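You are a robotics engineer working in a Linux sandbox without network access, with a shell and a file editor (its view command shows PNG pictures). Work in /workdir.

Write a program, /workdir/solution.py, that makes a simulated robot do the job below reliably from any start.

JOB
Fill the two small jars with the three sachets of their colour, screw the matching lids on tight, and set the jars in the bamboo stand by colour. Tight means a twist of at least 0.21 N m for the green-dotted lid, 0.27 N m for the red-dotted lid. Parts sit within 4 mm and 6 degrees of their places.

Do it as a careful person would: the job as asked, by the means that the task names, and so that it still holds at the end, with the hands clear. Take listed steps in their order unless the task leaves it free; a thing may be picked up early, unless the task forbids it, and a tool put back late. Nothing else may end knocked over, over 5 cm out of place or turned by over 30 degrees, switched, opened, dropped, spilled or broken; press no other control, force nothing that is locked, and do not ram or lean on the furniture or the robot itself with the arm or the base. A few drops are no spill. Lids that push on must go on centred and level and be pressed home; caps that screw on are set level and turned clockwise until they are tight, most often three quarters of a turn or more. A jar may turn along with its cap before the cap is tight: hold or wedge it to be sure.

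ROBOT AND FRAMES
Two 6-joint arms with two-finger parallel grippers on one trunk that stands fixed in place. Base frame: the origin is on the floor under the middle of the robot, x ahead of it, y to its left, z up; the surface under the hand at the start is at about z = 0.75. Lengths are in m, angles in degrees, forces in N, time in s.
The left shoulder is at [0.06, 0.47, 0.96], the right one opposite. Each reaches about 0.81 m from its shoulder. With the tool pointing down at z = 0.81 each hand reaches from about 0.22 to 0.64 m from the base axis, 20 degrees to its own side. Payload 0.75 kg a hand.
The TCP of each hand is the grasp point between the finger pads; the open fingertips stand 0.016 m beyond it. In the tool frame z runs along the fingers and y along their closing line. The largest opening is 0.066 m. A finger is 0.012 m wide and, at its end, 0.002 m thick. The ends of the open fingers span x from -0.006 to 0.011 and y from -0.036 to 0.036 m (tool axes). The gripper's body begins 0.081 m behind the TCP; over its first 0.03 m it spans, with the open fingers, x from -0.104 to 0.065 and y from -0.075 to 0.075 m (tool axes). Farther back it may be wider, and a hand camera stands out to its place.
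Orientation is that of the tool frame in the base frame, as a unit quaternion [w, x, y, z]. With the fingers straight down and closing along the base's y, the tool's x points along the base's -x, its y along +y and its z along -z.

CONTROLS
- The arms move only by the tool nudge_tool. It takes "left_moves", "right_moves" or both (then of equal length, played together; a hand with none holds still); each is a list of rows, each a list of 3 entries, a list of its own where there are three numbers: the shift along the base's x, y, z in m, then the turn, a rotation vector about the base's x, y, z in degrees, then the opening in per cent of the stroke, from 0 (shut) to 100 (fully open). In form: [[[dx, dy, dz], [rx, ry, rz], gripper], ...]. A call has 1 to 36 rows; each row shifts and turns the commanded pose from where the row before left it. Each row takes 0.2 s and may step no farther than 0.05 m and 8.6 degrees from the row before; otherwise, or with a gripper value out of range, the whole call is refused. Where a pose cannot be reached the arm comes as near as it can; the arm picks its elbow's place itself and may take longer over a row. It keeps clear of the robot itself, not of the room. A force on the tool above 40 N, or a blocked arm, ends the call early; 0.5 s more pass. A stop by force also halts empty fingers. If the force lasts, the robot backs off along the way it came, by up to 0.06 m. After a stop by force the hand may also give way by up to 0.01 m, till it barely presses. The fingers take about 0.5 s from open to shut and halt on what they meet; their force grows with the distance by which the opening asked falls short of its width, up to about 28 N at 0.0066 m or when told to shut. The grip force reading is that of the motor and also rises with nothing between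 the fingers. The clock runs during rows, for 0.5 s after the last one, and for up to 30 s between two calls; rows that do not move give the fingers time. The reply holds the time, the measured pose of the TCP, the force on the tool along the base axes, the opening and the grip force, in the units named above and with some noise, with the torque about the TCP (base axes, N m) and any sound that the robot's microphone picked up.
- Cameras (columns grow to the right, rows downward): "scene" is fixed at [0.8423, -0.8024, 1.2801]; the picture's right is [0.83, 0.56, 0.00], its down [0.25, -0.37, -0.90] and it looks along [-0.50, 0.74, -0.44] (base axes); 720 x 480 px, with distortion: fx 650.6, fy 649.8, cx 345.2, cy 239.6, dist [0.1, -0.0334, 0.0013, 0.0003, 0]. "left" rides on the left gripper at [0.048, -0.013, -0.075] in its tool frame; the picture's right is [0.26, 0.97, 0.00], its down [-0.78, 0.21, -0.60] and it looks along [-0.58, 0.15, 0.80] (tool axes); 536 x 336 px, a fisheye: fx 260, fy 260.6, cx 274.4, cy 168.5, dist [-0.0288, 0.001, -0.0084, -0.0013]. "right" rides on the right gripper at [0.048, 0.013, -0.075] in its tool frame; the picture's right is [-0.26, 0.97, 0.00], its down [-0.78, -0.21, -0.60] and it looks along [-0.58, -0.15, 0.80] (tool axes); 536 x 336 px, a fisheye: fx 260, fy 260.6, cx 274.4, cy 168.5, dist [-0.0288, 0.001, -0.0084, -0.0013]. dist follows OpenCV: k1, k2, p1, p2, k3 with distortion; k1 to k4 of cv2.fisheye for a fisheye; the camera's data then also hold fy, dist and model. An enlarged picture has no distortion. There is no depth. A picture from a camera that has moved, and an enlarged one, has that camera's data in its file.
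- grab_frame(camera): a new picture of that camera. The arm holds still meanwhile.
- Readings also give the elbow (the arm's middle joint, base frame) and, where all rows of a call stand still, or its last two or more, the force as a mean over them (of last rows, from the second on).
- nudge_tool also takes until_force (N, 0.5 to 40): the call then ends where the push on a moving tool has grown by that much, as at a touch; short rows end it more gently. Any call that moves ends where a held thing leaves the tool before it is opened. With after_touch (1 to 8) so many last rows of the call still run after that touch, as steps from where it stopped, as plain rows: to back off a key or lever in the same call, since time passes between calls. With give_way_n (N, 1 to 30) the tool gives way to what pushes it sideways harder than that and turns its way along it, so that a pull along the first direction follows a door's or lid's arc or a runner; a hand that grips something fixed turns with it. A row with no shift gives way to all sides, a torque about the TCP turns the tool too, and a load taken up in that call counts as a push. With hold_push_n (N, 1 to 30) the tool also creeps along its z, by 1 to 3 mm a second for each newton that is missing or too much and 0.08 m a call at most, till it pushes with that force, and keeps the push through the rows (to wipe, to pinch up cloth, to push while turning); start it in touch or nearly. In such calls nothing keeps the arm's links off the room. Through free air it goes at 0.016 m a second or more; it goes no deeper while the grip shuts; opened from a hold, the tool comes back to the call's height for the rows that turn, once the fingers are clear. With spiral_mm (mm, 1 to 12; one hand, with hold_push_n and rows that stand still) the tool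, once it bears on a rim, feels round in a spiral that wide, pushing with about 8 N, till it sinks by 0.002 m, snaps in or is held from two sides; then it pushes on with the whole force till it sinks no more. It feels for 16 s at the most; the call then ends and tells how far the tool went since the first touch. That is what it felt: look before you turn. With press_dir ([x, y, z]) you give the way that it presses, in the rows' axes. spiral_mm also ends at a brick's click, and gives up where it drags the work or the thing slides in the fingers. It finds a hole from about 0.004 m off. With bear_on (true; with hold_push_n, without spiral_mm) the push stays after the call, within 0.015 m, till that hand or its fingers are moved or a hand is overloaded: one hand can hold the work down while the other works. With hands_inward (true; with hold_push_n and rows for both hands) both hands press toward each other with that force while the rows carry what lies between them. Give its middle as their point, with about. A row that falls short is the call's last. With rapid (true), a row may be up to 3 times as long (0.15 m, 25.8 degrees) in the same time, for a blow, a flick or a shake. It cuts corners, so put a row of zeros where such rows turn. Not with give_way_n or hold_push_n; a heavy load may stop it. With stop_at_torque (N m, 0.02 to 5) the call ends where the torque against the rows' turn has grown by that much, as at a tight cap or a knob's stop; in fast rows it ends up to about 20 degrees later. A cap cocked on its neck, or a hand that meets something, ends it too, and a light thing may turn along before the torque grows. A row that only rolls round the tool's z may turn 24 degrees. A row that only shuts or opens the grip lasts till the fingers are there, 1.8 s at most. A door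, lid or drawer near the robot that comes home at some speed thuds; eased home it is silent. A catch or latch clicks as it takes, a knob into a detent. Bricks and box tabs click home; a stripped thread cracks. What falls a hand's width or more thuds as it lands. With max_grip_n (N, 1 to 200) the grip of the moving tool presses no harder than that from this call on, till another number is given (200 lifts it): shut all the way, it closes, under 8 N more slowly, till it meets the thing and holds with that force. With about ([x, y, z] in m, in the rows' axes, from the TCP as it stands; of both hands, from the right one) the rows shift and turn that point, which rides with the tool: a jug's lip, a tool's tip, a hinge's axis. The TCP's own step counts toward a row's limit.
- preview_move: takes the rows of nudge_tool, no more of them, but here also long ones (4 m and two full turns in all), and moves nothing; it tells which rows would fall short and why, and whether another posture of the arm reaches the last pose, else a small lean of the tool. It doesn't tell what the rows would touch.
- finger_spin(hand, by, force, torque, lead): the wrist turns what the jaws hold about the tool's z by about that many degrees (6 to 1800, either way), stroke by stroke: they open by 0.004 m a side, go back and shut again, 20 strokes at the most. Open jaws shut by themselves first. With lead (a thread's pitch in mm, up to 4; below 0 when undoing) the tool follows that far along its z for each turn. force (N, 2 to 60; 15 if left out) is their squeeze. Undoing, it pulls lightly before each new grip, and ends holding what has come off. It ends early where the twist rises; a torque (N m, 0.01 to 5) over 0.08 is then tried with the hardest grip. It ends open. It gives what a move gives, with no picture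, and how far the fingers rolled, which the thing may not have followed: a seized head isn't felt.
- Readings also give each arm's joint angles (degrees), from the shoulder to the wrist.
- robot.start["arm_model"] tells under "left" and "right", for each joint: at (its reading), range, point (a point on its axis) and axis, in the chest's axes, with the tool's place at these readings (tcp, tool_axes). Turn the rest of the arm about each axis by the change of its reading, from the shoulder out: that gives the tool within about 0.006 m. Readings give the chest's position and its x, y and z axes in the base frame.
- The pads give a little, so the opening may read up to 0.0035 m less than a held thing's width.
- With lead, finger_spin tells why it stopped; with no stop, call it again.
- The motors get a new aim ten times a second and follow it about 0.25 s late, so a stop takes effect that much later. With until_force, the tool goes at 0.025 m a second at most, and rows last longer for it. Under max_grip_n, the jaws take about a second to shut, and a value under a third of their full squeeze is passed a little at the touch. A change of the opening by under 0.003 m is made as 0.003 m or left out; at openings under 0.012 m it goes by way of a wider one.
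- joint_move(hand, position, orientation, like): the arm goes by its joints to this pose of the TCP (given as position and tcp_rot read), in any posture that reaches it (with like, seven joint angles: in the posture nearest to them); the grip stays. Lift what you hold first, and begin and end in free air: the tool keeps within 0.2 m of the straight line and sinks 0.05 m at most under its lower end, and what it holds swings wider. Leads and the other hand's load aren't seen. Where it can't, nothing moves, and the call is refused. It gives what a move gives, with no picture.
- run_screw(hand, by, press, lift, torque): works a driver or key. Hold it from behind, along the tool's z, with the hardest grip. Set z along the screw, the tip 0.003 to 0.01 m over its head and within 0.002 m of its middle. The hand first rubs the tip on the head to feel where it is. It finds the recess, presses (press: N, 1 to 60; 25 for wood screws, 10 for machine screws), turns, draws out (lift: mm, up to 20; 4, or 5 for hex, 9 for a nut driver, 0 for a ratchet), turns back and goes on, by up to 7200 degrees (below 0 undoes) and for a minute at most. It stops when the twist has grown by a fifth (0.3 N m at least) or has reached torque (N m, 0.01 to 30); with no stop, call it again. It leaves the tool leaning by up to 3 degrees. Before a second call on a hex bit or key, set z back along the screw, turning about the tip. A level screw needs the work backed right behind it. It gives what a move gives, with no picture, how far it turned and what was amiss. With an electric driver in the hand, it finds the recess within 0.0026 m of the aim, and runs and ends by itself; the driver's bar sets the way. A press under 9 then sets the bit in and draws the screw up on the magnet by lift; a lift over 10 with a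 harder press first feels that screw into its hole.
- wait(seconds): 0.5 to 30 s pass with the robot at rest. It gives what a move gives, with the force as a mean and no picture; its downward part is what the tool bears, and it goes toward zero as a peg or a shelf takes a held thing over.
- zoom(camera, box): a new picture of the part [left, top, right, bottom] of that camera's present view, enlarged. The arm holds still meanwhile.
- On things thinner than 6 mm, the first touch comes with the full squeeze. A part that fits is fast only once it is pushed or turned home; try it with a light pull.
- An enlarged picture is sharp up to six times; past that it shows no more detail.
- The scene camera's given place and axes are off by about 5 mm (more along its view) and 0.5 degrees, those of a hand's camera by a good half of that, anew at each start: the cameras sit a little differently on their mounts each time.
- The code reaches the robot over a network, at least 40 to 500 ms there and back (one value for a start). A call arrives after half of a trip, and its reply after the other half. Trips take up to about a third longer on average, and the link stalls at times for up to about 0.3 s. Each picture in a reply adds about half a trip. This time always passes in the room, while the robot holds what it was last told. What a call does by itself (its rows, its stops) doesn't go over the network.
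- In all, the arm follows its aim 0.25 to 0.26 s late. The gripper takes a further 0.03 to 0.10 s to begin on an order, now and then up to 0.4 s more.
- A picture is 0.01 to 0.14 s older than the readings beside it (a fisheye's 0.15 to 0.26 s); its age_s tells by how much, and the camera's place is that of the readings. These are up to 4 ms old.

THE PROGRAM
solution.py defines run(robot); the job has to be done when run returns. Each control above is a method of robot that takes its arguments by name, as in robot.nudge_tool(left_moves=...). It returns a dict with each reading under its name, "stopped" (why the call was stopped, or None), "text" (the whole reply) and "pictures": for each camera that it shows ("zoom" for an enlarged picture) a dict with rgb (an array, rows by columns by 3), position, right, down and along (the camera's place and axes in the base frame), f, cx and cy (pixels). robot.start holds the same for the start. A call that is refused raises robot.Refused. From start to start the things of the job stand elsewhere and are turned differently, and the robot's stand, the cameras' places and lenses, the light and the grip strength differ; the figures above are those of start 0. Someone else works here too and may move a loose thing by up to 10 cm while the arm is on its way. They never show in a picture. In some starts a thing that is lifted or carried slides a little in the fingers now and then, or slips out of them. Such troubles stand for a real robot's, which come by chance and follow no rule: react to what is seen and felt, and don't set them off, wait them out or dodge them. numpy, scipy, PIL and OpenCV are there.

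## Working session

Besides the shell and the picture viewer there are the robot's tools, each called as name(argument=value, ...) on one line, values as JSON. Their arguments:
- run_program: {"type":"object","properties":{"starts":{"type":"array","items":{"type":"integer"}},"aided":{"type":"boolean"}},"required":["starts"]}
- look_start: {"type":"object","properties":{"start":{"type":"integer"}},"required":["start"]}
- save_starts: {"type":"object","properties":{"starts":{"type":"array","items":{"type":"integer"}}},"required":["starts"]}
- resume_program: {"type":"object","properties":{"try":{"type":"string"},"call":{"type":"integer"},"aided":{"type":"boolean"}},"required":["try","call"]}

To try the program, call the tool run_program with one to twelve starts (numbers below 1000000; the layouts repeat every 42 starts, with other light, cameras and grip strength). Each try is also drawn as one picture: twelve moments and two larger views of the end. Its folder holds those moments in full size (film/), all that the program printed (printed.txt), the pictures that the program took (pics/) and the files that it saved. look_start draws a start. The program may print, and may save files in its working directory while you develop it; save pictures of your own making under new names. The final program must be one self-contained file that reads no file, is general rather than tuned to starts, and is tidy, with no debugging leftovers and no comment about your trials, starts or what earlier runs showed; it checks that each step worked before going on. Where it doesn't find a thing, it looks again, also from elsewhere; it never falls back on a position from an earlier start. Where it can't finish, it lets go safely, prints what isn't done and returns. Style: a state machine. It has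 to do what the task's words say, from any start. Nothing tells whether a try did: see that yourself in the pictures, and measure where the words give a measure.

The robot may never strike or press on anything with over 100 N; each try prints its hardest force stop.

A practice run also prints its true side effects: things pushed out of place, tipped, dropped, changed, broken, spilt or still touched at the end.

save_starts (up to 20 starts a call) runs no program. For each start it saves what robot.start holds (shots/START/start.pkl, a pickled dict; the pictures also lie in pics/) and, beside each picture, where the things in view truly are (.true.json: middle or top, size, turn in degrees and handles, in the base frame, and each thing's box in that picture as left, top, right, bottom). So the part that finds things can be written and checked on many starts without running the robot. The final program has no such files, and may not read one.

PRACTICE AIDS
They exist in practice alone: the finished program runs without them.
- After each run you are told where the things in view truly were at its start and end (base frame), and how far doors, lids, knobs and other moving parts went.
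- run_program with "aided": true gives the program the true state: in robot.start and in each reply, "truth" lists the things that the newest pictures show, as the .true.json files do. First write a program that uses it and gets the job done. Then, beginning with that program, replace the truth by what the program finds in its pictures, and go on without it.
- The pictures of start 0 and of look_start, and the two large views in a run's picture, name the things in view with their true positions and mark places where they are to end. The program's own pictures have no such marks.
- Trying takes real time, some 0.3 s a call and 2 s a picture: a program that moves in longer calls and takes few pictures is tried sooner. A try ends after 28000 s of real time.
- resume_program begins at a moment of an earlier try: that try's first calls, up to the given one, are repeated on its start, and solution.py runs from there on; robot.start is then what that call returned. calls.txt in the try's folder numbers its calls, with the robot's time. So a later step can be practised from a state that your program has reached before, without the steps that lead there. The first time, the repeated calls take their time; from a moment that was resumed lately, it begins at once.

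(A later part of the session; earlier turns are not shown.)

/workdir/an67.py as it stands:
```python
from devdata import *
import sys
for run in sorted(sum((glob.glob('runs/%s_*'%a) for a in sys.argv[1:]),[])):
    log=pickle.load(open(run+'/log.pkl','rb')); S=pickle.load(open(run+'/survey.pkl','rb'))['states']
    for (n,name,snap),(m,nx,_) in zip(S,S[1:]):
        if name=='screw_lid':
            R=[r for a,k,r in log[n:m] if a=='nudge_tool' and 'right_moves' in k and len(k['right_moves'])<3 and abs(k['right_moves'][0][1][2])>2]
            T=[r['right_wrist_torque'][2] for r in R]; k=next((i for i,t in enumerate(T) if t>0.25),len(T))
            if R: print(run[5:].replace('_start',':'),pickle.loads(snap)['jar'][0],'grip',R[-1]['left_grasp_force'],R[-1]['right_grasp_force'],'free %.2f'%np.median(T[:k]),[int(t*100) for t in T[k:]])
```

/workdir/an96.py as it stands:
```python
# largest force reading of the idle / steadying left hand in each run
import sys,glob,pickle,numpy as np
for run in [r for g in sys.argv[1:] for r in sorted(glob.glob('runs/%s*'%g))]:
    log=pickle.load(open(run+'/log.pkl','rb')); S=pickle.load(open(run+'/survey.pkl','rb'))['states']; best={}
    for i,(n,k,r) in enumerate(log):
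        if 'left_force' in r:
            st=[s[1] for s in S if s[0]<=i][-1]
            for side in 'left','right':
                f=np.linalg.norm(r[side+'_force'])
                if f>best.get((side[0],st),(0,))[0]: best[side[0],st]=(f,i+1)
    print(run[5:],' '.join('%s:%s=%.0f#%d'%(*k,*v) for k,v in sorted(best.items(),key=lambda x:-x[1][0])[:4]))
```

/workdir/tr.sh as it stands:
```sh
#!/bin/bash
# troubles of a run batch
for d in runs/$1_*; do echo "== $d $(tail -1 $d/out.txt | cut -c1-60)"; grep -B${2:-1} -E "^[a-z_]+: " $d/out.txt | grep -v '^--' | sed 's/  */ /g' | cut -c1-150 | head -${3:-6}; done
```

run_program(starts=[54,55,56,57,58,59,60,61,62,63,64,65])

```text
start 54: the program ran to its end; ended at 1267 s after 674 calls; force stops 0; side effects: none; picture: runs/038_start54/film.png
truly, at the start (base frame, m): bamboo jar stand middle [0.455, -0.105, 0.762], turned 158.0 degrees; small jar middle [0.511, -0.402, 0.817], turned -91.0 degrees; slim tea sachet middle [0.356, 0.175, 0.816], turned -66.0 degrees; slim tea sachet middle [0.401, 0.073, 0.816], turned -66.0 degrees; slim tea sachet middle [0.419, 0.142, 0.816], turned -66.0 degrees; small jar middle [0.529, -0.283, 0.817], turned 56.0 degrees; slim tea sachet middle [0.379, 0.124, 0.816], turned -66.0 degrees; slim tea sachet middle [0.396, 0.193, 0.816], turned -66.0 degrees; slim tea sachet middle [0.441, 0.09, 0.816], turned -66.0 degrees; green-dotted lid middle [0.408, -0.289, 0.758], turned -91.0 degrees; red-dotted lid middle [0.41, -0.396, 0.758], turned -83.0 degrees; sachet rack middle [0.399, 0.133, 0.775], turned -66.0 degrees; kitchen scale tare button middle [0.607, 0.041, 0.769], slid to -0.0 (shut 0.0, open 0.002)
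truly, at the end (base frame, m): bamboo jar stand middle [0.455, -0.105, 0.762], turned 158.0 degrees; small jar middle [0.499, -0.121, 0.822], turned -47.0 degrees; slim tea sachet middle [0.509, -0.115, 0.82], turned -58.0 degrees; slim tea sachet middle [0.495, -0.122, 0.82], turned -58.0 degrees; slim tea sachet middle [0.503, -0.12, 0.82], turned -58.0 degrees; small jar middle [0.412, -0.086, 0.822], turned 97.0 degrees; slim tea sachet middle [0.417, -0.086, 0.82], turned -61.0 degrees; slim tea sachet middle [0.422, -0.081, 0.82], turned -61.0 degrees; slim tea sachet middle [0.41, -0.09, 0.82], turned -61.0 degrees; green-dotted lid middle [0.499, -0.121, 0.884], turned 57.0 degrees; red-dotted lid middle [0.412, -0.086, 0.884], turned 92.0 degrees; sachet rack middle [0.399, 0.133, 0.775], turned -66.0 degrees
truly, parts that move: kitchen scale tare button slides from 0 (shut) to 2 (open) mm: -0 at the start, -0 to -0 on the way, -0 at the end; top desk pedestal drawer slides from 0 (shut) to 455 (open) mm: 0 at the start, 0 to 0 on the way, 0 at the end; printer print button slides from 0 (shut) to 2 (open) mm: -0 at the start, -0 to -0 on the way, -0 at the end
troubles 0 left 0 0 0

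start 55: the program ran to its end; ended at 958 s after 606 calls; force stops 0; side effects: none; picture: runs/038_start55/film.png
truly, at the start (base frame, m): bamboo jar stand middle [0.547, -0.003, 0.762], turned -27.0 degrees; small jar middle [0.443, -0.296, 0.817], turned -12.0 degrees; slim tea sachet middle [0.38, 0.258, 0.816], turned -112.0 degrees; slim tea sachet middle [0.337, 0.154, 0.816], turned -112.0 degrees; slim tea sachet middle [0.399, 0.189, 0.816], turned -112.0 degrees; small jar middle [0.452, -0.148, 0.817], turned 151.0 degrees; slim tea sachet middle [0.359, 0.206, 0.816], turned -112.0 degrees; slim tea sachet middle [0.421, 0.241, 0.816], turned -112.0 degrees; slim tea sachet middle [0.378, 0.137, 0.816], turned -112.0 degrees; green-dotted lid middle [0.348, -0.139, 0.758], turned -87.0 degrees; red-dotted lid middle [0.317, -0.242, 0.758], turned -103.0 degrees; sachet rack middle [0.379, 0.198, 0.775], turned -112.0 degrees; kitchen scale tare button middle [0.557, 0.14, 0.769], slid to -0.0 (shut 0.0, open 0.002); kitchen scale middle [0.64, 0.2, 0.759], turned -87.0 degrees; big white box middle [0.641, 0.515, 0.827], turned -92.0 degrees; big parcel middle [0.749, 0.505, 1.015], turned -93.0 degrees
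truly, at the end (base frame, m): bamboo jar stand middle [0.547, -0.003, 0.762], turned -27.0 degrees; small jar middle [0.507, 0.018, 0.822], turned -14.0 degrees; slim tea sachet middle [0.517, 0.027, 0.82], turned -49.0 degrees; slim tea sachet middle [0.506, 0.013, 0.82], turned -47.0 degrees; slim tea sachet middle [0.513, 0.018, 0.82], turned -49.0 degrees; small jar middle [0.59, -0.025, 0.822], turned 135.0 degrees; slim tea sachet middle [0.595, -0.025, 0.82], turned -55.0 degrees; slim tea sachet middle [0.6, -0.018, 0.82], turned -55.0 degrees; slim tea sachet middle [0.589, -0.029, 0.82], turned -55.0 degrees; green-dotted lid middle [0.507, 0.018, 0.884], turned 31.0 degrees; red-dotted lid middle [0.59, -0.025, 0.884], turned 59.0 degrees; sachet rack middle [0.379, 0.198, 0.775], turned -112.0 degrees; kitchen scale tare button middle [0.557, 0.14, 0.769], slid to -0.0 (shut 0.0, open 0.002)
truly, parts that move: kitchen scale tare button slides from 0 (shut) to 2 (open) mm: -0 at the start, -0 to -0 on the way, -0 at the end; dial turns from 0 (shut) to 355 (open) degrees: 0 at the start, 0 to 0 on the way, 0 at the end; printer print button slides from 0 (shut) to 2 (open) mm: -0 at the start, -0 to -0 on the way, -0 at the end
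troubles 0 left 0 0 0

start 56: the program ran to its end; ended at 1166 s after 622 calls; force stops 0; side effects: none; picture: runs/038_start56/film.png
truly, at the start (base frame, m): bamboo jar stand middle [0.535, -0.008, 0.762], turned -171.0 degrees; small jar middle [0.462, -0.267, 0.817], turned -98.0 degrees; slim tea sachet middle [0.331, 0.285, 0.816], turned -91.0 degrees; slim tea sachet middle [0.328, 0.173, 0.816], turned -91.0 degrees; slim tea sachet middle [0.374, 0.228, 0.816], turned -91.0 degrees; small jar middle [0.503, -0.124, 0.817], turned 4.0 degrees; slim tea sachet middle [0.33, 0.229, 0.816], turned -91.0 degrees; slim tea sachet middle [0.375, 0.284, 0.816], turned -91.0 degrees; slim tea sachet middle [0.372, 0.172, 0.816], turned -91.0 degrees; green-dotted lid middle [0.374, -0.143, 0.758], turned -98.0 degrees; red-dotted lid middle [0.349, -0.226, 0.758], turned -86.0 degrees; sachet rack middle [0.352, 0.229, 0.775], turned -91.0 degrees; kitchen scale tare button middle [0.557, 0.141, 0.769], slid to -0.0 (shut 0.0, open 0.002); kitchen scale middle [0.64, 0.2, 0.759], turned -87.0 degrees; big white box middle [0.641, 0.515, 0.827], turned -92.0 degrees; big parcel middle [0.749, 0.505, 1.015], turned -93.0 degrees
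truly, at the end (base frame, m): bamboo jar stand middle [0.535, -0.008, 0.762], turned -171.0 degrees; small jar middle [0.582, -0.001, 0.822], turned -105.0 degrees; slim tea sachet middle [0.59, 0.002, 0.82], turned -71.0 degrees; slim tea sachet middle [0.574, -0.003, 0.82], turned -71.0 degrees; slim tea sachet middle [0.583, 0.001, 0.82], turned -71.0 degrees; small jar middle [0.49, -0.015, 0.822], turned -15.0 degrees; slim tea sachet middle [0.492, -0.015, 0.82], turned -74.0 degrees; slim tea sachet middle [0.499, -0.012, 0.82], turned -74.0 degrees; slim tea sachet middle [0.485, -0.016, 0.82], turned -74.0 degrees; green-dotted lid middle [0.582, -0.001, 0.884], turned 22.0 degrees; red-dotted lid middle [0.49, -0.015, 0.884], turned 43.0 degrees; sachet rack middle [0.352, 0.229, 0.775], turned -91.0 degrees; kitchen scale tare button middle [0.557, 0.141, 0.769], slid to -0.0 (shut 0.0, open 0.002)
truly, parts that move: kitchen scale tare button slides from 0 (shut) to 2 (open) mm: -0 at the start, -0 to -0 on the way, -0 at the end; top desk pedestal drawer slides from 0 (shut) to 455 (open) mm: 0 at the start, 0 to 0 on the way, 0 at the end; dial turns from 0 (shut) to 355 (open) degrees: 0 at the start, 0 to 0 on the way, 0 at the end; printer print button slides from 0 (shut) to 2 (open) mm: -0 at the start, -0 to -0 on the way, -0 at the end
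troubles 1 left 0 0 0

start 57: the program ran to its end; ended at 1092 s after 602 calls; force stops 0; side effects: none; picture: runs/038_start57/film.png
truly, at the start (base frame, m): bamboo jar stand middle [0.533, 0.0, 0.762], turned -27.0 degrees; small jar middle [0.487, -0.296, 0.817], turned 51.0 degrees; slim tea sachet middle [0.425, 0.263, 0.816], turned -119.0 degrees; slim tea sachet middle [0.371, 0.165, 0.816], turned -119.0 degrees; slim tea sachet middle [0.436, 0.193, 0.816], turned -119.0 degrees; small jar middle [0.48, -0.144, 0.817], turned 130.0 degrees; slim tea sachet middle [0.398, 0.214, 0.816], turned -119.0 degrees; slim tea sachet middle [0.463, 0.242, 0.816], turned -119.0 degrees; slim tea sachet middle [0.409, 0.144, 0.816], turned -119.0 degrees; green-dotted lid middle [0.345, -0.165, 0.758], turned -90.0 degrees; red-dotted lid middle [0.379, -0.253, 0.758], turned -69.0 degrees; sachet rack middle [0.417, 0.204, 0.775], turned -119.0 degrees; cereal bowl middle [0.63, -0.23, 0.784], turned -90.0 degrees; kitchen scale tare button middle [0.557, 0.14, 0.769], slid to -0.0 (shut 0.0, open 0.002); kitchen scale middle [0.64, 0.2, 0.759], turned -87.0 degrees
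truly, at the end (base frame, m): bamboo jar stand middle [0.533, 0.0, 0.762], turned -27.0 degrees; small jar middle [0.492, 0.021, 0.822], turned 63.0 degrees; slim tea sachet middle [0.503, 0.025, 0.82], turned 107.0 degrees; slim tea sachet middle [0.488, 0.022, 0.82], turned -74.0 degrees; slim tea sachet middle [0.495, 0.024, 0.82], turned -74.0 degrees; small jar middle [0.576, -0.021, 0.822], turned 119.0 degrees; slim tea sachet middle [0.58, -0.017, 0.82], turned -72.0 degrees; slim tea sachet middle [0.588, -0.017, 0.82], turned 108.0 degrees; slim tea sachet middle [0.574, -0.022, 0.82], turned -72.0 degrees; green-dotted lid middle [0.492, 0.021, 0.884], turned 30.0 degrees; red-dotted lid middle [0.576, -0.021, 0.884], turned 36.0 degrees; sachet rack middle [0.417, 0.204, 0.775], turned -119.0 degrees; kitchen scale tare button middle [0.557, 0.14, 0.769], slid to -0.0 (shut 0.0, open 0.002)
truly, parts that move: kitchen scale tare button slides from 0 (shut) to 2 (open) mm: -0 at the start, -0 to -0 on the way, -0 at the end; dial turns from 0 (shut) to 355 (open) degrees: 0 at the start, 0 to 0 on the way, 0 at the end; top desk pedestal drawer slides from 0 (shut) to 455 (open) mm: 0 at the start, 0 to 0 on the way, 0 at the end; printer print button slides from 0 (shut) to 2 (open) mm: -0 at the start, -0 to -0 on the way, -0 at the end
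troubles 0 left 0 0 0

start 58: the program ran to its end; ended at 989 s after 610 calls; force stops 0; side effects: none; picture: runs/038_start58/film.png
truly, at the start (base frame, m): bamboo jar stand middle [0.416, -0.055, 0.762], turned -139.0 degrees; small jar middle [0.5, -0.353, 0.817], turned 116.0 degrees; slim tea sachet middle [0.347, 0.198, 0.816], turned -91.0 degrees; slim tea sachet middle [0.345, 0.086, 0.816], turned -91.0 degrees; slim tea sachet middle [0.39, 0.141, 0.816], turned -91.0 degrees; small jar middle [0.495, -0.203, 0.817], turned 147.0 degrees; slim tea sachet middle [0.346, 0.142, 0.816], turned -91.0 degrees; slim tea sachet middle [0.391, 0.197, 0.816], turned -91.0 degrees; slim tea sachet middle [0.389, 0.085, 0.816], turned -91.0 degrees; green-dotted lid middle [0.345, -0.265, 0.758], turned -90.0 degrees; red-dotted lid middle [0.377, -0.363, 0.758], turned -90.0 degrees; sachet rack middle [0.368, 0.141, 0.775], turned -91.0 degrees; kitchen scale tare button middle [0.557, 0.04, 0.769], slid to -0.0 (shut 0.0, open 0.002); kitchen scale middle [0.64, 0.1, 0.759], turned -87.0 degrees; cereal bowl middle [0.63, -0.33, 0.784], turned -90.0 degrees
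truly, at the end (base frame, m): bamboo jar stand middle [0.416, -0.055, 0.762], turned -139.0 degrees; small jar middle [0.453, -0.025, 0.822], turned 80.0 degrees; slim tea sachet middle [0.462, -0.026, 0.82], turned -101.0 degrees; slim tea sachet middle [0.448, -0.024, 0.82], turned -101.0 degrees; slim tea sachet middle [0.456, -0.022, 0.82], turned -101.0 degrees; small jar middle [0.381, -0.086, 0.822], turned -167.0 degrees; slim tea sachet middle [0.382, -0.086, 0.82], turned -44.0 degrees; slim tea sachet middle [0.387, -0.08, 0.82], turned -44.0 degrees; slim tea sachet middle [0.376, -0.091, 0.82], turned -44.0 degrees; green-dotted lid middle [0.453, -0.025, 0.884], turned 15.0 degrees; red-dotted lid middle [0.381, -0.086, 0.884], turned 101.0 degrees; sachet rack middle [0.368, 0.141, 0.775], turned -91.0 degrees
truly, parts that move: kitchen scale tare button slides from 0 (shut) to 2 (open) mm: -0 at the start, -0 to -0 on the way, -0 at the end; printer print button slides from 0 (shut) to 2 (open) mm: -0 at the start, -0 to -0 on the way, -0 at the end; printer power button slides from 0 (shut) to 2 (open) mm: -0 at the start, -0 to -0 on the way, -0 at the end; top desk pedestal drawer slides from 0 (shut) to 455 (open) mm: 0 at the start, 0 to 0 on the way, 0 at the end
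troubles 0 left 0 0 0

start 59: the program ran to its end; ended at 1141 s after 667 calls; force stops 0; side effects: none; picture: runs/038_start59/film.png
truly, at the start (base frame, m): bamboo jar stand middle [0.545, -0.081, 0.762], turned -51.0 degrees; small jar middle [0.476, -0.335, 0.817], turned 102.0 degrees; slim tea sachet middle [0.359, 0.128, 0.816], turned -98.0 degrees; slim tea sachet middle [0.343, 0.017, 0.816], turned -98.0 degrees; slim tea sachet middle [0.395, 0.066, 0.816], turned -98.0 degrees; small jar middle [0.557, -0.287, 0.817], turned -87.0 degrees; slim tea sachet middle [0.351, 0.073, 0.816], turned -98.0 degrees; slim tea sachet middle [0.403, 0.122, 0.816], turned -98.0 degrees; slim tea sachet middle [0.387, 0.011, 0.816], turned -98.0 degrees; green-dotted lid middle [0.395, -0.215, 0.758], turned -88.0 degrees; red-dotted lid middle [0.388, -0.318, 0.758], turned -95.0 degrees; sachet rack middle [0.373, 0.069, 0.775], turned -98.0 degrees; kitchen scale tare button middle [0.607, 0.091, 0.769], slid to -0.0 (shut 0.0, open 0.002); kitchen scale middle [0.69, 0.15, 0.759], turned -87.0 degrees
truly, at the end (base frame, m): bamboo jar stand middle [0.545, -0.08, 0.762], turned -50.0 degrees; small jar middle [0.517, -0.044, 0.822], turned 99.0 degrees; slim tea sachet middle [0.525, -0.042, 0.82], turned -72.0 degrees; slim tea sachet middle [0.511, -0.046, 0.82], turned -72.0 degrees; slim tea sachet middle [0.519, -0.046, 0.82], turned -72.0 degrees; small jar middle [0.577, -0.116, 0.822], turned -74.0 degrees; slim tea sachet middle [0.58, -0.112, 0.82], turned -84.0 degrees; slim tea sachet middle [0.588, -0.115, 0.82], turned -86.0 degrees; slim tea sachet middle [0.573, -0.118, 0.82], turned -84.0 degrees; green-dotted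 lid middle [0.517, -0.044, 0.884], turned 5.0 degrees; red-dotted lid middle [0.577, -0.116, 0.884], turned 47.0 degrees; sachet rack middle [0.374, 0.069, 0.775], turned -98.0 degrees
truly, parts that move: kitchen scale tare button slides from 0 (shut) to 2 (open) mm: -0 at the start, -0 to -0 on the way, -0 at the end; top desk pedestal drawer slides from 0 (shut) to 455 (open) mm: 0 at the start, 0 to 0 on the way, 0 at the end; printer print button slides from 0 (shut) to 2 (open) mm: -0 at the start, -0 to -0 on the way, -0 at the end
troubles 1 left 0 0 0

start 60: the program ran to its end; ended at 896 s after 559 calls; force stops 0; side effects: none; picture: runs/038_start60/film.png
truly, at the start (base frame, m): bamboo jar stand middle [0.544, -0.033, 0.762], turned -164.0 degrees; small jar middle [0.439, -0.337, 0.817], turned 44.0 degrees; slim tea sachet middle [0.392, 0.208, 0.816], turned -81.0 degrees; slim tea sachet middle [0.41, 0.097, 0.816], turned -81.0 degrees; slim tea sachet middle [0.445, 0.16, 0.816], turned -81.0 degrees; small jar middle [0.461, -0.201, 0.817], turned 53.0 degrees; slim tea sachet middle [0.401, 0.153, 0.816], turned -81.0 degrees; slim tea sachet middle [0.435, 0.215, 0.816], turned -81.0 degrees; slim tea sachet middle [0.454, 0.105, 0.816], turned -81.0 degrees; green-dotted lid middle [0.33, -0.218, 0.758], turned -85.0 degrees; red-dotted lid middle [0.332, -0.302, 0.758], turned -84.0 degrees; sachet rack middle [0.423, 0.156, 0.775], turned -81.0 degrees; kitchen scale tare button middle [0.557, 0.091, 0.769], slid to -0.0 (shut 0.0, open 0.002); kitchen scale middle [0.64, 0.15, 0.759], turned -87.0 degrees; cereal bowl middle [0.63, -0.28, 0.784], turned -90.0 degrees
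truly, at the end (base frame, m): bamboo jar stand middle [0.544, -0.033, 0.762], turned -164.0 degrees; small jar middle [0.589, -0.021, 0.822], turned 37.0 degrees; slim tea sachet middle [0.6, -0.015, 0.82], turned -64.0 degrees; slim tea sachet middle [0.588, -0.025, 0.82], turned -64.0 degrees; slim tea sachet middle [0.594, -0.021, 0.82], turned -64.0 degrees; small jar middle [0.5, -0.046, 0.822], turned 50.0 degrees; slim tea sachet middle [0.502, -0.046, 0.82], turned -72.0 degrees; slim tea sachet middle [0.508, -0.043, 0.82], turned -72.0 degrees; slim tea sachet middle [0.493, -0.048, 0.82], turned -72.0 degrees; green-dotted lid middle [0.589, -0.021, 0.884], turned 84.0 degrees; red-dotted lid middle [0.5, -0.046, 0.884], turned 18.0 degrees; sachet rack middle [0.423, 0.156, 0.775], turned -81.0 degrees
truly, parts that move: kitchen scale tare button slides from 0 (shut) to 2 (open) mm: -0 at the start, -0 to -0 on the way, -0 at the end; printer power button slides from 0 (shut) to 2 (open) mm: -0 at the start, -0 to -0 on the way, -0 at the end; printer print button slides from 0 (shut) to 2 (open) mm: -0 at the start, -0 to -0 on the way, -0 at the end
troubles 0 left 0 0 0

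start 61: the program ran to its end; ended at 1279 s after 679 calls; force stops 0; side effects: none; picture: runs/038_start61/film.png
truly, at the start (base frame, m): bamboo jar stand middle [0.458, -0.15, 0.762], turned 149.0 degrees; small jar middle [0.433, -0.424, 0.817], turned 134.0 degrees; slim tea sachet middle [0.398, 0.096, 0.816], turned -80.0 degrees; slim tea sachet middle [0.418, -0.014, 0.816], turned -80.0 degrees; slim tea sachet middle [0.451, 0.049, 0.816], turned -80.0 degrees; small jar middle [0.466, -0.322, 0.817], turned 56.0 degrees; slim tea sachet middle [0.408, 0.041, 0.816], turned -80.0 degrees; slim tea sachet middle [0.441, 0.104, 0.816], turned -80.0 degrees; slim tea sachet middle [0.461, -0.006, 0.816], turned -80.0 degrees; green-dotted lid middle [0.369, -0.303, 0.758], turned -105.0 degrees; red-dotted lid middle [0.341, -0.45, 0.758], turned -79.0 degrees; sachet rack middle [0.429, 0.045, 0.775], turned -80.0 degrees; kitchen scale tare button middle [0.557, -0.009, 0.769], slid to -0.0 (shut 0.0, open 0.002); cereal bowl middle [0.63, -0.38, 0.784], turned -90.0 degrees; kitchen scale middle [0.64, 0.05, 0.759], turned -87.0 degrees; big white box middle [0.641, 0.365, 0.827], turned -92.0 degrees
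truly, at the end (base frame, m): bamboo jar stand middle [0.459, -0.15, 0.762], turned 149.0 degrees; small jar middle [0.5, -0.173, 0.822], turned 124.0 degrees; slim tea sachet middle [0.512, -0.173, 0.82], turned -91.0 degrees; slim tea sachet middle [0.496, -0.175, 0.82], turned -91.0 degrees; slim tea sachet middle [0.504, -0.169, 0.82], turned -89.0 degrees; small jar middle [0.419, -0.124, 0.822], turned 65.0 degrees; slim tea sachet middle [0.425, -0.123, 0.82], turned -58.0 degrees; slim tea sachet middle [0.431, -0.117, 0.82], turned -59.0 degrees; slim tea sachet middle [0.419, -0.128, 0.82], turned -58.0 degrees; green-dotted lid middle [0.5, -0.173, 0.884], turned 39.0 degrees; red-dotted lid middle [0.419, -0.124, 0.884], turned 103.0 degrees; sachet rack middle [0.429, 0.045, 0.775], turned -80.0 degrees
truly, parts that move: kitchen scale tare button slides from 0 (shut) to 2 (open) mm: -0 at the start, -0 to -0 on the way, -0 at the end; top desk pedestal drawer slides from 0 (shut) to 455 (open) mm: 0 at the start, 0 to 0 on the way, 0 at the end; printer power button slides from 0 (shut) to 2 (open) mm: -0 at the start, -0 to -0 on the way, -0 at the end; printer print button slides from 0 (shut) to 2 (open) mm: -0 at the start, -0 to -0 on the way, -0 at the end
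troubles 0 left 0 0 0

start 62: the program ran to its end; ended at 1045 s after 633 calls; force stops 0; side effects: none; picture: runs/038_start62/film.png
truly, at the start (base frame, m): bamboo jar stand middle [0.56, -0.022, 0.762], turned -43.0 degrees; small jar middle [0.439, -0.264, 0.817], turned -20.0 degrees; slim tea sachet middle [0.395, 0.309, 0.816], turned -89.0 degrees; slim tea sachet middle [0.397, 0.197, 0.816], turned -89.0 degrees; slim tea sachet middle [0.44, 0.254, 0.816], turned -89.0 degrees; small jar middle [0.5, -0.173, 0.817], turned -112.0 degrees; slim tea sachet middle [0.396, 0.253, 0.816], turned -89.0 degrees; slim tea sachet middle [0.439, 0.31, 0.816], turned -89.0 degrees; slim tea sachet middle [0.441, 0.198, 0.816], turned -89.0 degrees; green-dotted lid middle [0.309, -0.106, 0.758], turned -92.0 degrees; red-dotted lid middle [0.345, -0.265, 0.758], turned -90.0 degrees; sachet rack middle [0.418, 0.254, 0.775], turned -89.0 degrees; kitchen scale tare button middle [0.557, 0.141, 0.769], slid to -0.0 (shut 0.0, open 0.002); kitchen scale middle [0.64, 0.2, 0.759], turned -87.0 degrees; cereal bowl middle [0.63, -0.23, 0.784], turned -90.0 degrees; big white box middle [0.641, 0.515, 0.827], turned -92.0 degrees
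truly, at the end (base frame, m): bamboo jar stand middle [0.56, -0.021, 0.762], turned -44.0 degrees; small jar middle [0.528, 0.012, 0.822], turned -47.0 degrees; slim tea sachet middle [0.538, 0.014, 0.82], turned -79.0 degrees; slim tea sachet middle [0.522, 0.009, 0.82], turned -76.0 degrees; slim tea sachet middle [0.529, 0.017, 0.82], turned -76.0 degrees; small jar middle [0.596, -0.054, 0.822], turned -122.0 degrees; slim tea sachet middle [0.597, -0.052, 0.82], turned -88.0 degrees; slim tea sachet middle [0.605, -0.053, 0.82], turned -88.0 degrees; slim tea sachet middle [0.59, -0.054, 0.82], turned -88.0 degrees; green-dotted lid middle [0.528, 0.012, 0.884], turned 21.0 degrees; red-dotted lid middle [0.596, -0.054, 0.884], turned 36.0 degrees; sachet rack middle [0.418, 0.253, 0.775], turned -89.0 degrees; kitchen scale tare button middle [0.557, 0.141, 0.769], slid to -0.0 (shut 0.0, open 0.002)
truly, parts that move: kitchen scale tare button slides from 0 (shut) to 2 (open) mm: -0 at the start, -0 to -0 on the way, -0 at the end; dial turns from 0 (shut) to 355 (open) degrees: 0 at the start, 0 to 0 on the way, 0 at the end; printer print button slides from 0 (shut) to 2 (open) mm: -0 at the start, -0 to -0 on the way, -0 at the end
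troubles 0 left 0 0 0

start 63: the program ran to its end; ended at 992 s after 623 calls; force stops 0; side effects: none; picture: runs/038_start63/film.png
truly, at the start (base frame, m): bamboo jar stand middle [0.584, -0.092, 0.762], turned 79.0 degrees; small jar middle [0.49, -0.3, 0.817], turned -164.0 degrees; slim tea sachet middle [0.342, 0.231, 0.816], turned -94.0 degrees; slim tea sachet middle [0.335, 0.119, 0.816], turned -94.0 degrees; slim tea sachet middle [0.382, 0.172, 0.816], turned -94.0 degrees; small jar middle [0.46, -0.179, 0.817], turned 141.0 degrees; slim tea sachet middle [0.338, 0.175, 0.816], turned -94.0 degrees; slim tea sachet middle [0.386, 0.228, 0.816], turned -94.0 degrees; slim tea sachet middle [0.379, 0.116, 0.816], turned -94.0 degrees; green-dotted lid middle [0.338, -0.216, 0.758], turned -85.0 degrees; red-dotted lid middle [0.389, -0.328, 0.758], turned -72.0 degrees; sachet rack middle [0.36, 0.174, 0.775], turned -94.0 degrees; kitchen scale tare button middle [0.557, 0.091, 0.769], slid to -0.0 (shut 0.0, open 0.002); kitchen scale middle [0.64, 0.15, 0.759], turned -87.0 degrees
truly, at the end (base frame, m): bamboo jar stand middle [0.585, -0.092, 0.762], turned 79.0 degrees; small jar middle [0.577, -0.137, 0.822], turned -178.0 degrees; slim tea sachet middle [0.587, -0.138, 0.82], turned -97.0 degrees; slim tea sachet middle [0.571, -0.138, 0.82], turned -96.0 degrees; slim tea sachet middle [0.579, -0.139, 0.82], turned -96.0 degrees; small jar middle [0.594, -0.046, 0.822], turned 127.0 degrees; slim tea sachet middle [0.601, -0.047, 0.82], turned -64.0 degrees; slim tea sachet middle [0.606, -0.04, 0.82], turned -63.0 degrees; slim tea sachet middle [0.594, -0.05, 0.82], turned -64.0 degrees; green-dotted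 lid middle [0.577, -0.137, 0.884], turned 41.0 degrees; red-dotted lid middle [0.594, -0.046, 0.884], turned 81.0 degrees; sachet rack middle [0.36, 0.174, 0.775], turned -94.0 degrees
truly, parts that move: kitchen scale tare button slides from 0 (shut) to 2 (open) mm: -0 at the start, -0 to -0 on the way, -0 at the end; printer print button slides from 0 (shut) to 2 (open) mm: -0 at the start, -0 to -0 on the way, -0 at the end
troubles 0 left 0 0 0

start 64: the program ran to its end; ended at 1004 s after 622 calls; force stops 0; side effects: none; picture: runs/038_start64/film.png
truly, at the start (base frame, m): bamboo jar stand middle [0.49, -0.089, 0.762], turned -23.0 degrees; small jar middle [0.46, -0.38, 0.817], turned -178.0 degrees; slim tea sachet middle [0.421, 0.178, 0.816], turned -81.0 degrees; slim tea sachet middle [0.439, 0.068, 0.816], turned -81.0 degrees; slim tea sachet middle [0.473, 0.13, 0.816], turned -81.0 degrees; small jar middle [0.449, -0.264, 0.817], turned 113.0 degrees; slim tea sachet middle [0.43, 0.123, 0.816], turned -81.0 degrees; slim tea sachet middle [0.464, 0.185, 0.816], turned -81.0 degrees; slim tea sachet middle [0.482, 0.075, 0.816], turned -81.0 degrees; green-dotted lid middle [0.316, -0.259, 0.758], turned -91.0 degrees; red-dotted lid middle [0.364, -0.37, 0.758], turned -65.0 degrees; sachet rack middle [0.451, 0.126, 0.775], turned -81.0 degrees; kitchen scale tare button middle [0.557, 0.04, 0.769], slid to -0.0 (shut 0.0, open 0.002); kitchen scale middle [0.64, 0.1, 0.759], turned -87.0 degrees; cereal bowl middle [0.63, -0.33, 0.784], turned -90.0 degrees
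truly, at the end (base frame, m): bamboo jar stand middle [0.49, -0.089, 0.762], turned -23.0 degrees; small jar middle [0.447, -0.07, 0.822], turned -165.0 degrees; slim tea sachet middle [0.455, -0.063, 0.82], turned -52.0 degrees; slim tea sachet middle [0.445, -0.074, 0.82], turned -52.0 degrees; slim tea sachet middle [0.45, -0.069, 0.82], turned -52.0 degrees; small jar middle [0.534, -0.106, 0.822], turned 117.0 degrees; slim tea sachet middle [0.54, -0.105, 0.82], turned -52.0 degrees; slim tea sachet middle [0.543, -0.098, 0.82], turned -51.0 degrees; slim tea sachet middle [0.534, -0.11, 0.82], turned -52.0 degrees; green-dotted lid middle [0.447, -0.07, 0.884], turned 45.0 degrees; red-dotted lid middle [0.534, -0.106, 0.884], turned 82.0 degrees; sachet rack middle [0.451, 0.126, 0.775], turned -81.0 degrees
truly, parts that move: kitchen scale tare button slides from 0 (shut) to 2 (open) mm: -0 at the start, -0 to -0 on the way, -0 at the end; printer power button slides from 0 (shut) to 2 (open) mm: -0 at the start, -0 to -0 on the way, -0 at the end; printer print button slides from 0 (shut) to 2 (open) mm: -0 at the start, -0 to -0 on the way, -0 at the end
troubles 0 left 0 0 0

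start 65: the program ran to its end; ended at 1006 s after 609 calls; force stops 0; side effects: none; picture: runs/038_start65/film.png
truly, at the start (base frame, m): bamboo jar stand middle [0.427, -0.105, 0.762], turned -57.0 degrees; small jar middle [0.524, -0.406, 0.817], turned 65.0 degrees; slim tea sachet middle [0.412, 0.199, 0.816], turned -104.0 degrees; slim tea sachet middle [0.384, 0.091, 0.816], turned -104.0 degrees; slim tea sachet middle [0.441, 0.134, 0.816], turned -104.0 degrees; small jar middle [0.468, -0.281, 0.817], turned -59.0 degrees; slim tea sachet middle [0.398, 0.145, 0.816], turned -104.0 degrees; slim tea sachet middle [0.455, 0.188, 0.816], turned -104.0 degrees; slim tea sachet middle [0.427, 0.08, 0.816], turned -104.0 degrees; green-dotted lid middle [0.365, -0.269, 0.758], turned -84.0 degrees; red-dotted lid middle [0.382, -0.389, 0.758], turned -79.0 degrees; sachet rack middle [0.419, 0.139, 0.775], turned -104.0 degrees; kitchen scale tare button middle [0.607, 0.04, 0.769], slid to -0.0 (shut 0.0, open 0.002); cereal bowl middle [0.68, -0.33, 0.784], turned -90.0 degrees; kitchen scale middle [0.69, 0.1, 0.759], turned -87.0 degrees
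truly, at the end (base frame, m): bamboo jar stand middle [0.426, -0.105, 0.762], turned -57.0 degrees; small jar middle [0.4, -0.065, 0.822], turned 99.0 degrees; slim tea sachet middle [0.407, -0.059, 0.82], turned -49.0 degrees; slim tea sachet middle [0.396, -0.068, 0.82], turned -49.0 degrees; slim tea sachet middle [0.402, -0.064, 0.82], turned -49.0 degrees; small jar middle [0.453, -0.144, 0.822], turned -57.0 degrees; slim tea sachet middle [0.456, -0.142, 0.82], turned -70.0 degrees; slim tea sachet middle [0.463, -0.14, 0.82], turned -70.0 degrees; slim tea sachet middle [0.449, -0.147, 0.82], turned -71.0 degrees; green-dotted lid middle [0.4, -0.065, 0.884], turned 73.0 degrees; red-dotted lid middle [0.453, -0.144, 0.884], turned 89.0 degrees; sachet rack middle [0.42, 0.139, 0.775], turned -105.0 degrees
truly, parts that move: kitchen scale tare button slides from 0 (shut) to 2 (open) mm: -0 at the start, -0 to -0 on the way, -0 at the end; dial turns from 0 (shut) to 355 (open) degrees: 0 at the start, 0 to 0 on the way, 0 at the end; top desk pedestal drawer slides from 0 (shut) to 455 (open) mm: 0 at the start, 0 to 0 on the way, 0 at the end
troubles 0 left 0 0 0
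```

```bash
cd /workdir && ./tr.sh 038 2 8 | grep -v "^== .*cpu" ; grep -l -E "^[a-z_]+: " runs/038_*/out.txt; python3 an67.py 038 | cut -c1-120; python3 an96.py 038 | cut -c1-200 | head -14; cat tmp/allfake_s.txt | cut -c1-150
```

```text
#187 choose_step red jar t 320 open 19.9 57.1
#187 present_jar red jar t 320 open 19.9 57.1
present_jar: the red jar has slipped out
 #627 sight l stand NO cov 0.00 odd -1.0 saw [ 12. -10. 0.] now [547. -81.2 0.2] y-51 t0.1 
 #628 sight l stand NO cov 0.00 odd -1.0 saw [17. -7. 0.] now [547. -81.2 0.2] y-51 t0.1 
stand_jar: the stand isn't where it was
runs/038_start56/out.txt
runs/038_start59/out.txt
038:54 r grip 33.0 32.9 free 0.10 [33, 35, 38, 44, 48, 56, 50, -7]
038:54 g grip 33.4 33.2 free 0.11 [34, 35, 40, 44, 47, -3]
038:55 r grip 29.0 28.7 free 0.10 [37, 39, 43, 53, 65, 17]
038:55 g grip 28.4 29.2 free 0.10 [26, 35, 37, 41, 45, 49, -1]
038:56 r grip 25.5 25.1 free 0.08 [34, 34, 42, 46, 51, 59, 0]
038:56 g grip 24.9 25.0 free 0.06 [31, 38, 40, 47, 48]
038:57 r grip 32.2 33.0 free 0.09 [41, 42, 45, 53, 46, 61, 5]
038:57 g grip 32.9 32.6 free 0.04 [37, 30, 46, 43, 2]
038:58 g grip 32.6 32.6 free 0.04 [27, 27, 28, 37, 45, 47, 6]
038:58 r grip 33.0 33.4 free 0.07 [39, 48, 56, 55, -8]
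038:59 r grip 32.5 32.5 free 0.10 [35, 44, 47, 52, 55, -2]
038:59 g grip 32.8 33.0 free 0.08 [35, 27, 42, 46, 40, 56, -11]
038:60 r grip 32.6 33.3 free 0.08 [36, 40, 39, 51, 47, 3]
038:60 g grip 33.2 32.7 free 0.09 [35, 41, 42, 40, 48, 54, 2]
038:61 r grip 33.4 32.9 free 0.09 [39, 47, 52, 57, 6]
038:61 g grip 32.9 32.7 free 0.08 [28, 37, 39, 43, 44]
038:62 r grip 22.1 22.0 free 0.07 [38, 46, 47, 53, 53, 6]
038:62 g grip 21.6 21.7 free 0.08 [33, 32, 35, 46, 44]
038:63 r grip 21.5 24.1 free 0.08 [27, 28, 32, 40, 47, 51, 28, 54, 43, 57, 59, 12]
038:63 g grip 24.0 25.2 free 0.08 [35, 38, 40, 39, 51, 48, 4]
038:64 r grip 28.1 27.8 free 0.10 [28, 33, 43, 44, 49, 56, 6]
038:64 g grip 27.9 27.3 free 0.08 [31, 31, 41, 39, 50, 47]
038:65 r grip 32.5 33.3 free 0.13 [30, 30, 35, 42, 47, 62, 2]
038:65 g grip 33.1 32.7 free 0.09 [28, 22, 40, 42, 42, 43, 42]
038_start54 r:screw_lid=16#406 r:set_lid=14#512 l:take_jar=14#571 r:take_jar=14#422
038_start55 r:take_jar=28#515 r:set_lid=20#456 r:screw_lid=18#350 r:pick_lid=15#443
038_start56 r:take_jar=21#530 r:set_lid=18#471 r:screw_lid=17#338 r:inspect=17#620
038_start57 r:take_jar=22#561 r:set_lid=18#454 r:survey=17#39 l:stand_jar=16#543
038_start58 r:screw_lid=17#470 l:take_jar=15#515 r:take_jar=13#521 r:set_lid=13#461
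038_start59 l:survey=26#68 r:take_jar=20#551 r:screw_lid=17#368 l:stand_jar=14#581
038_start60 r:screw_lid=21#426 r:set_lid=20#413 r:take_jar=18#475 l:take_jar=16#472
038_start61 r:set_lid=16#495 r:screw_lid=16#380 l:pick_sachet=16#105 l:stand_jar=16#615
038_start62 r:take_jar=20#540 l:stand_jar=19#616 r:set_lid=19#473 r:screw_lid=18#507
038_start63 r:take_jar=20#533 r:set_lid=18#473 r:screw_lid=16#516 l:survey=13#60
038_start64 r:screw_lid=16#484 r:take_jar=14#579 l:pick_sachet=14#129 r:set_lid=14#468
038_start65 l:stand_jar=22#588 r:set_lid=16#461 r:screw_lid=15#503 r:take_jar=14#526
0 done steG mvG mvR steR SR SG cpu 21 slowest 2.4 sim 757 carry 3.0 hi 0.00 {}
1 done steG mvG mvR steR SR SG cpu 37 slowest 9.2 sim 714 carry 2.7 hi 0.00 {}
2 done steG mvG mvR steR SG SR cpu 27 slowest 7.8 sim 718 carry 2.8 hi 0.00 {}
3 done steG mvR steR SR SG cpu 37 slowest 10.5 sim 706 carry 2.6 hi 0.00 {}
4 done steG mvR steR SR SG cpu 18 slowest 2.7 sim 678 carry 2.0 hi 0.00 {}
5 done steG mvG mvR steR SR SG cpu 16 slowest 3.4 sim 721 carry 2.7 hi 0.00 {}
6 done steG mvR steR SR SG cpu 37 slowest 8.9 sim 730 carry 2.8 hi 0.45 {}
7 done steG mvG mvR steR SR SG cpu 27 slowest 5.3 sim 739 carry 2.9 hi 0.06 {}
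8 done steG mvR steR SG SR cpu 20 slowest 2.5 sim 691 carry 2.2 hi 0.00 {}
9 done steG mvR steR SR SG cpu 30 slowest 6.8 sim 689 carry 2.2 hi 0.00 {}
10 done steG mvR steR SR SG cpu 20 slowest 3.4 sim 700 carry 2.7 hi 0.59 {}
11 done steG mvG mvR steR SR SG cpu 23 slowest 6.8 sim 722 carry 2.9 hi 0.00 {}
12 done steG mvG mvR steR SG SR cpu 19 slowest 3.0 sim 723 carry 2.9 hi 0.00 {}
13 done steG mvR steR SR SG cpu 25 slowest 5.0 sim 687 carry 2.0 hi 0.00 {}
14 done steG mvR steR SG SR cpu 23 slowest 4.9 sim 691 carry 2.3 hi 0.49 {'bowl': (6, 'stand_jar', 'right')}
15 done steG mvR steR SR SG cpu 24 slowest 5.2 sim 700 carry 2.1 hi 0.00 {}
16 done steR mvG steG SG SR cpu 20 slowest 3.8 sim 680 carry 2.2 hi 0.00 {}
17 done steG mvR steR SR SG cpu 24 slowest 5.2 sim 702 carry 2.3 hi 0.00 {}
18 done steG mvR steR SG SR cpu 25 slowest 5.2 sim 677 carry 2.4 hi 0.47 {}
19 done steG mvG mvR steR SG SR cpu 27 slowest 5.8 sim 738 carry 2.9 hi 0.00 {}
20 done steG mvR steR SR SG cpu 26 slowest 5.9 sim 689 carry 2.1 hi 0.00 {}
21 done steG mvR steR SR SG cpu 22 slowest 4.7 sim 694 carry 2.7 hi 0.50 {}
22 done steG mvG mvR steR SR SG cpu 25 slowest 6.8 sim 727 carry 2.9 hi 0.00 {}
23 done steG mvG mvR steR SR SG cpu 21 slowest 6.4 sim 742 carry 3.0 hi 0.00 {}
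24 done steG mvG mvR steR SG SR cpu 37 slowest 11.4 sim 728 carry 2.9 hi 0.00 {}
25 done steG mvG mvR steR SR SG cpu 24 slowest 6.0 sim 699 carry 3.0 hi 0.00 {}
26 done steG mvG mvR steR SG SR cpu 18 slowest 3.6 sim 755 carry 2.9 hi 0.00 {}
27 done steG mvG mvR steR SG SR cpu 18 slowest 3.1 sim 734 carry 2.8 hi 0.00 {'box': (8, 'pick_sachet', 'left')}
28 done steG mvG mvR steR SG SR cpu 48 slowest 8.7 sim 759 carry 3.5 hi 1.21 {}
29 done steG mvG mvR steR SR SG cpu 26 slowest 6.1 sim 744 carry 3.1 hi 0.00 {}
30 done steG mvG mvR steR SG SR cpu 30 slowest 6.7 sim 718 carry 2.8 hi 0.00 {}
31 done steG mvG mvR steR SR SG cpu 20 slowest 4.3 sim 708 carry 2.7 hi 0.00 {}
32 done steG mvG mvR steR SG SR cpu 22 slowest 4.0 sim 754 carry 3.2 hi 0.00 {}
33 done steG mvG mvR steR SR SG cpu 20 slowest 5.0 sim 760 carry 2.8 hi 0.00 {}
34 done steG mvG mvR steR SR SG cpu 29 slowest 6.8 sim 738 carry 2.5 hi 0.00 {}
35 done steG mvG mvR steR SG SR cpu 25 slowest 4.4 sim 749 carry 2.8 hi 0.00 {}
36 done steG mvG mvR steR SG SR cpu 13 slowest 2.1 sim 714 carry 2.7 hi 0.00 {}
37 done steG mvR steR SR SG cpu 26 slowest 5.9 sim 715 carry 2.7 hi 0.97 {}
38 done steG mvR steR SR SG cpu 18 slowest 3.0 sim 698 carry 2.8 hi 0.00 {}
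39 done steG mvR steR SG SR cpu 23 slowest 4.2 sim 688 carry 2.6 hi 0.00 {}
```

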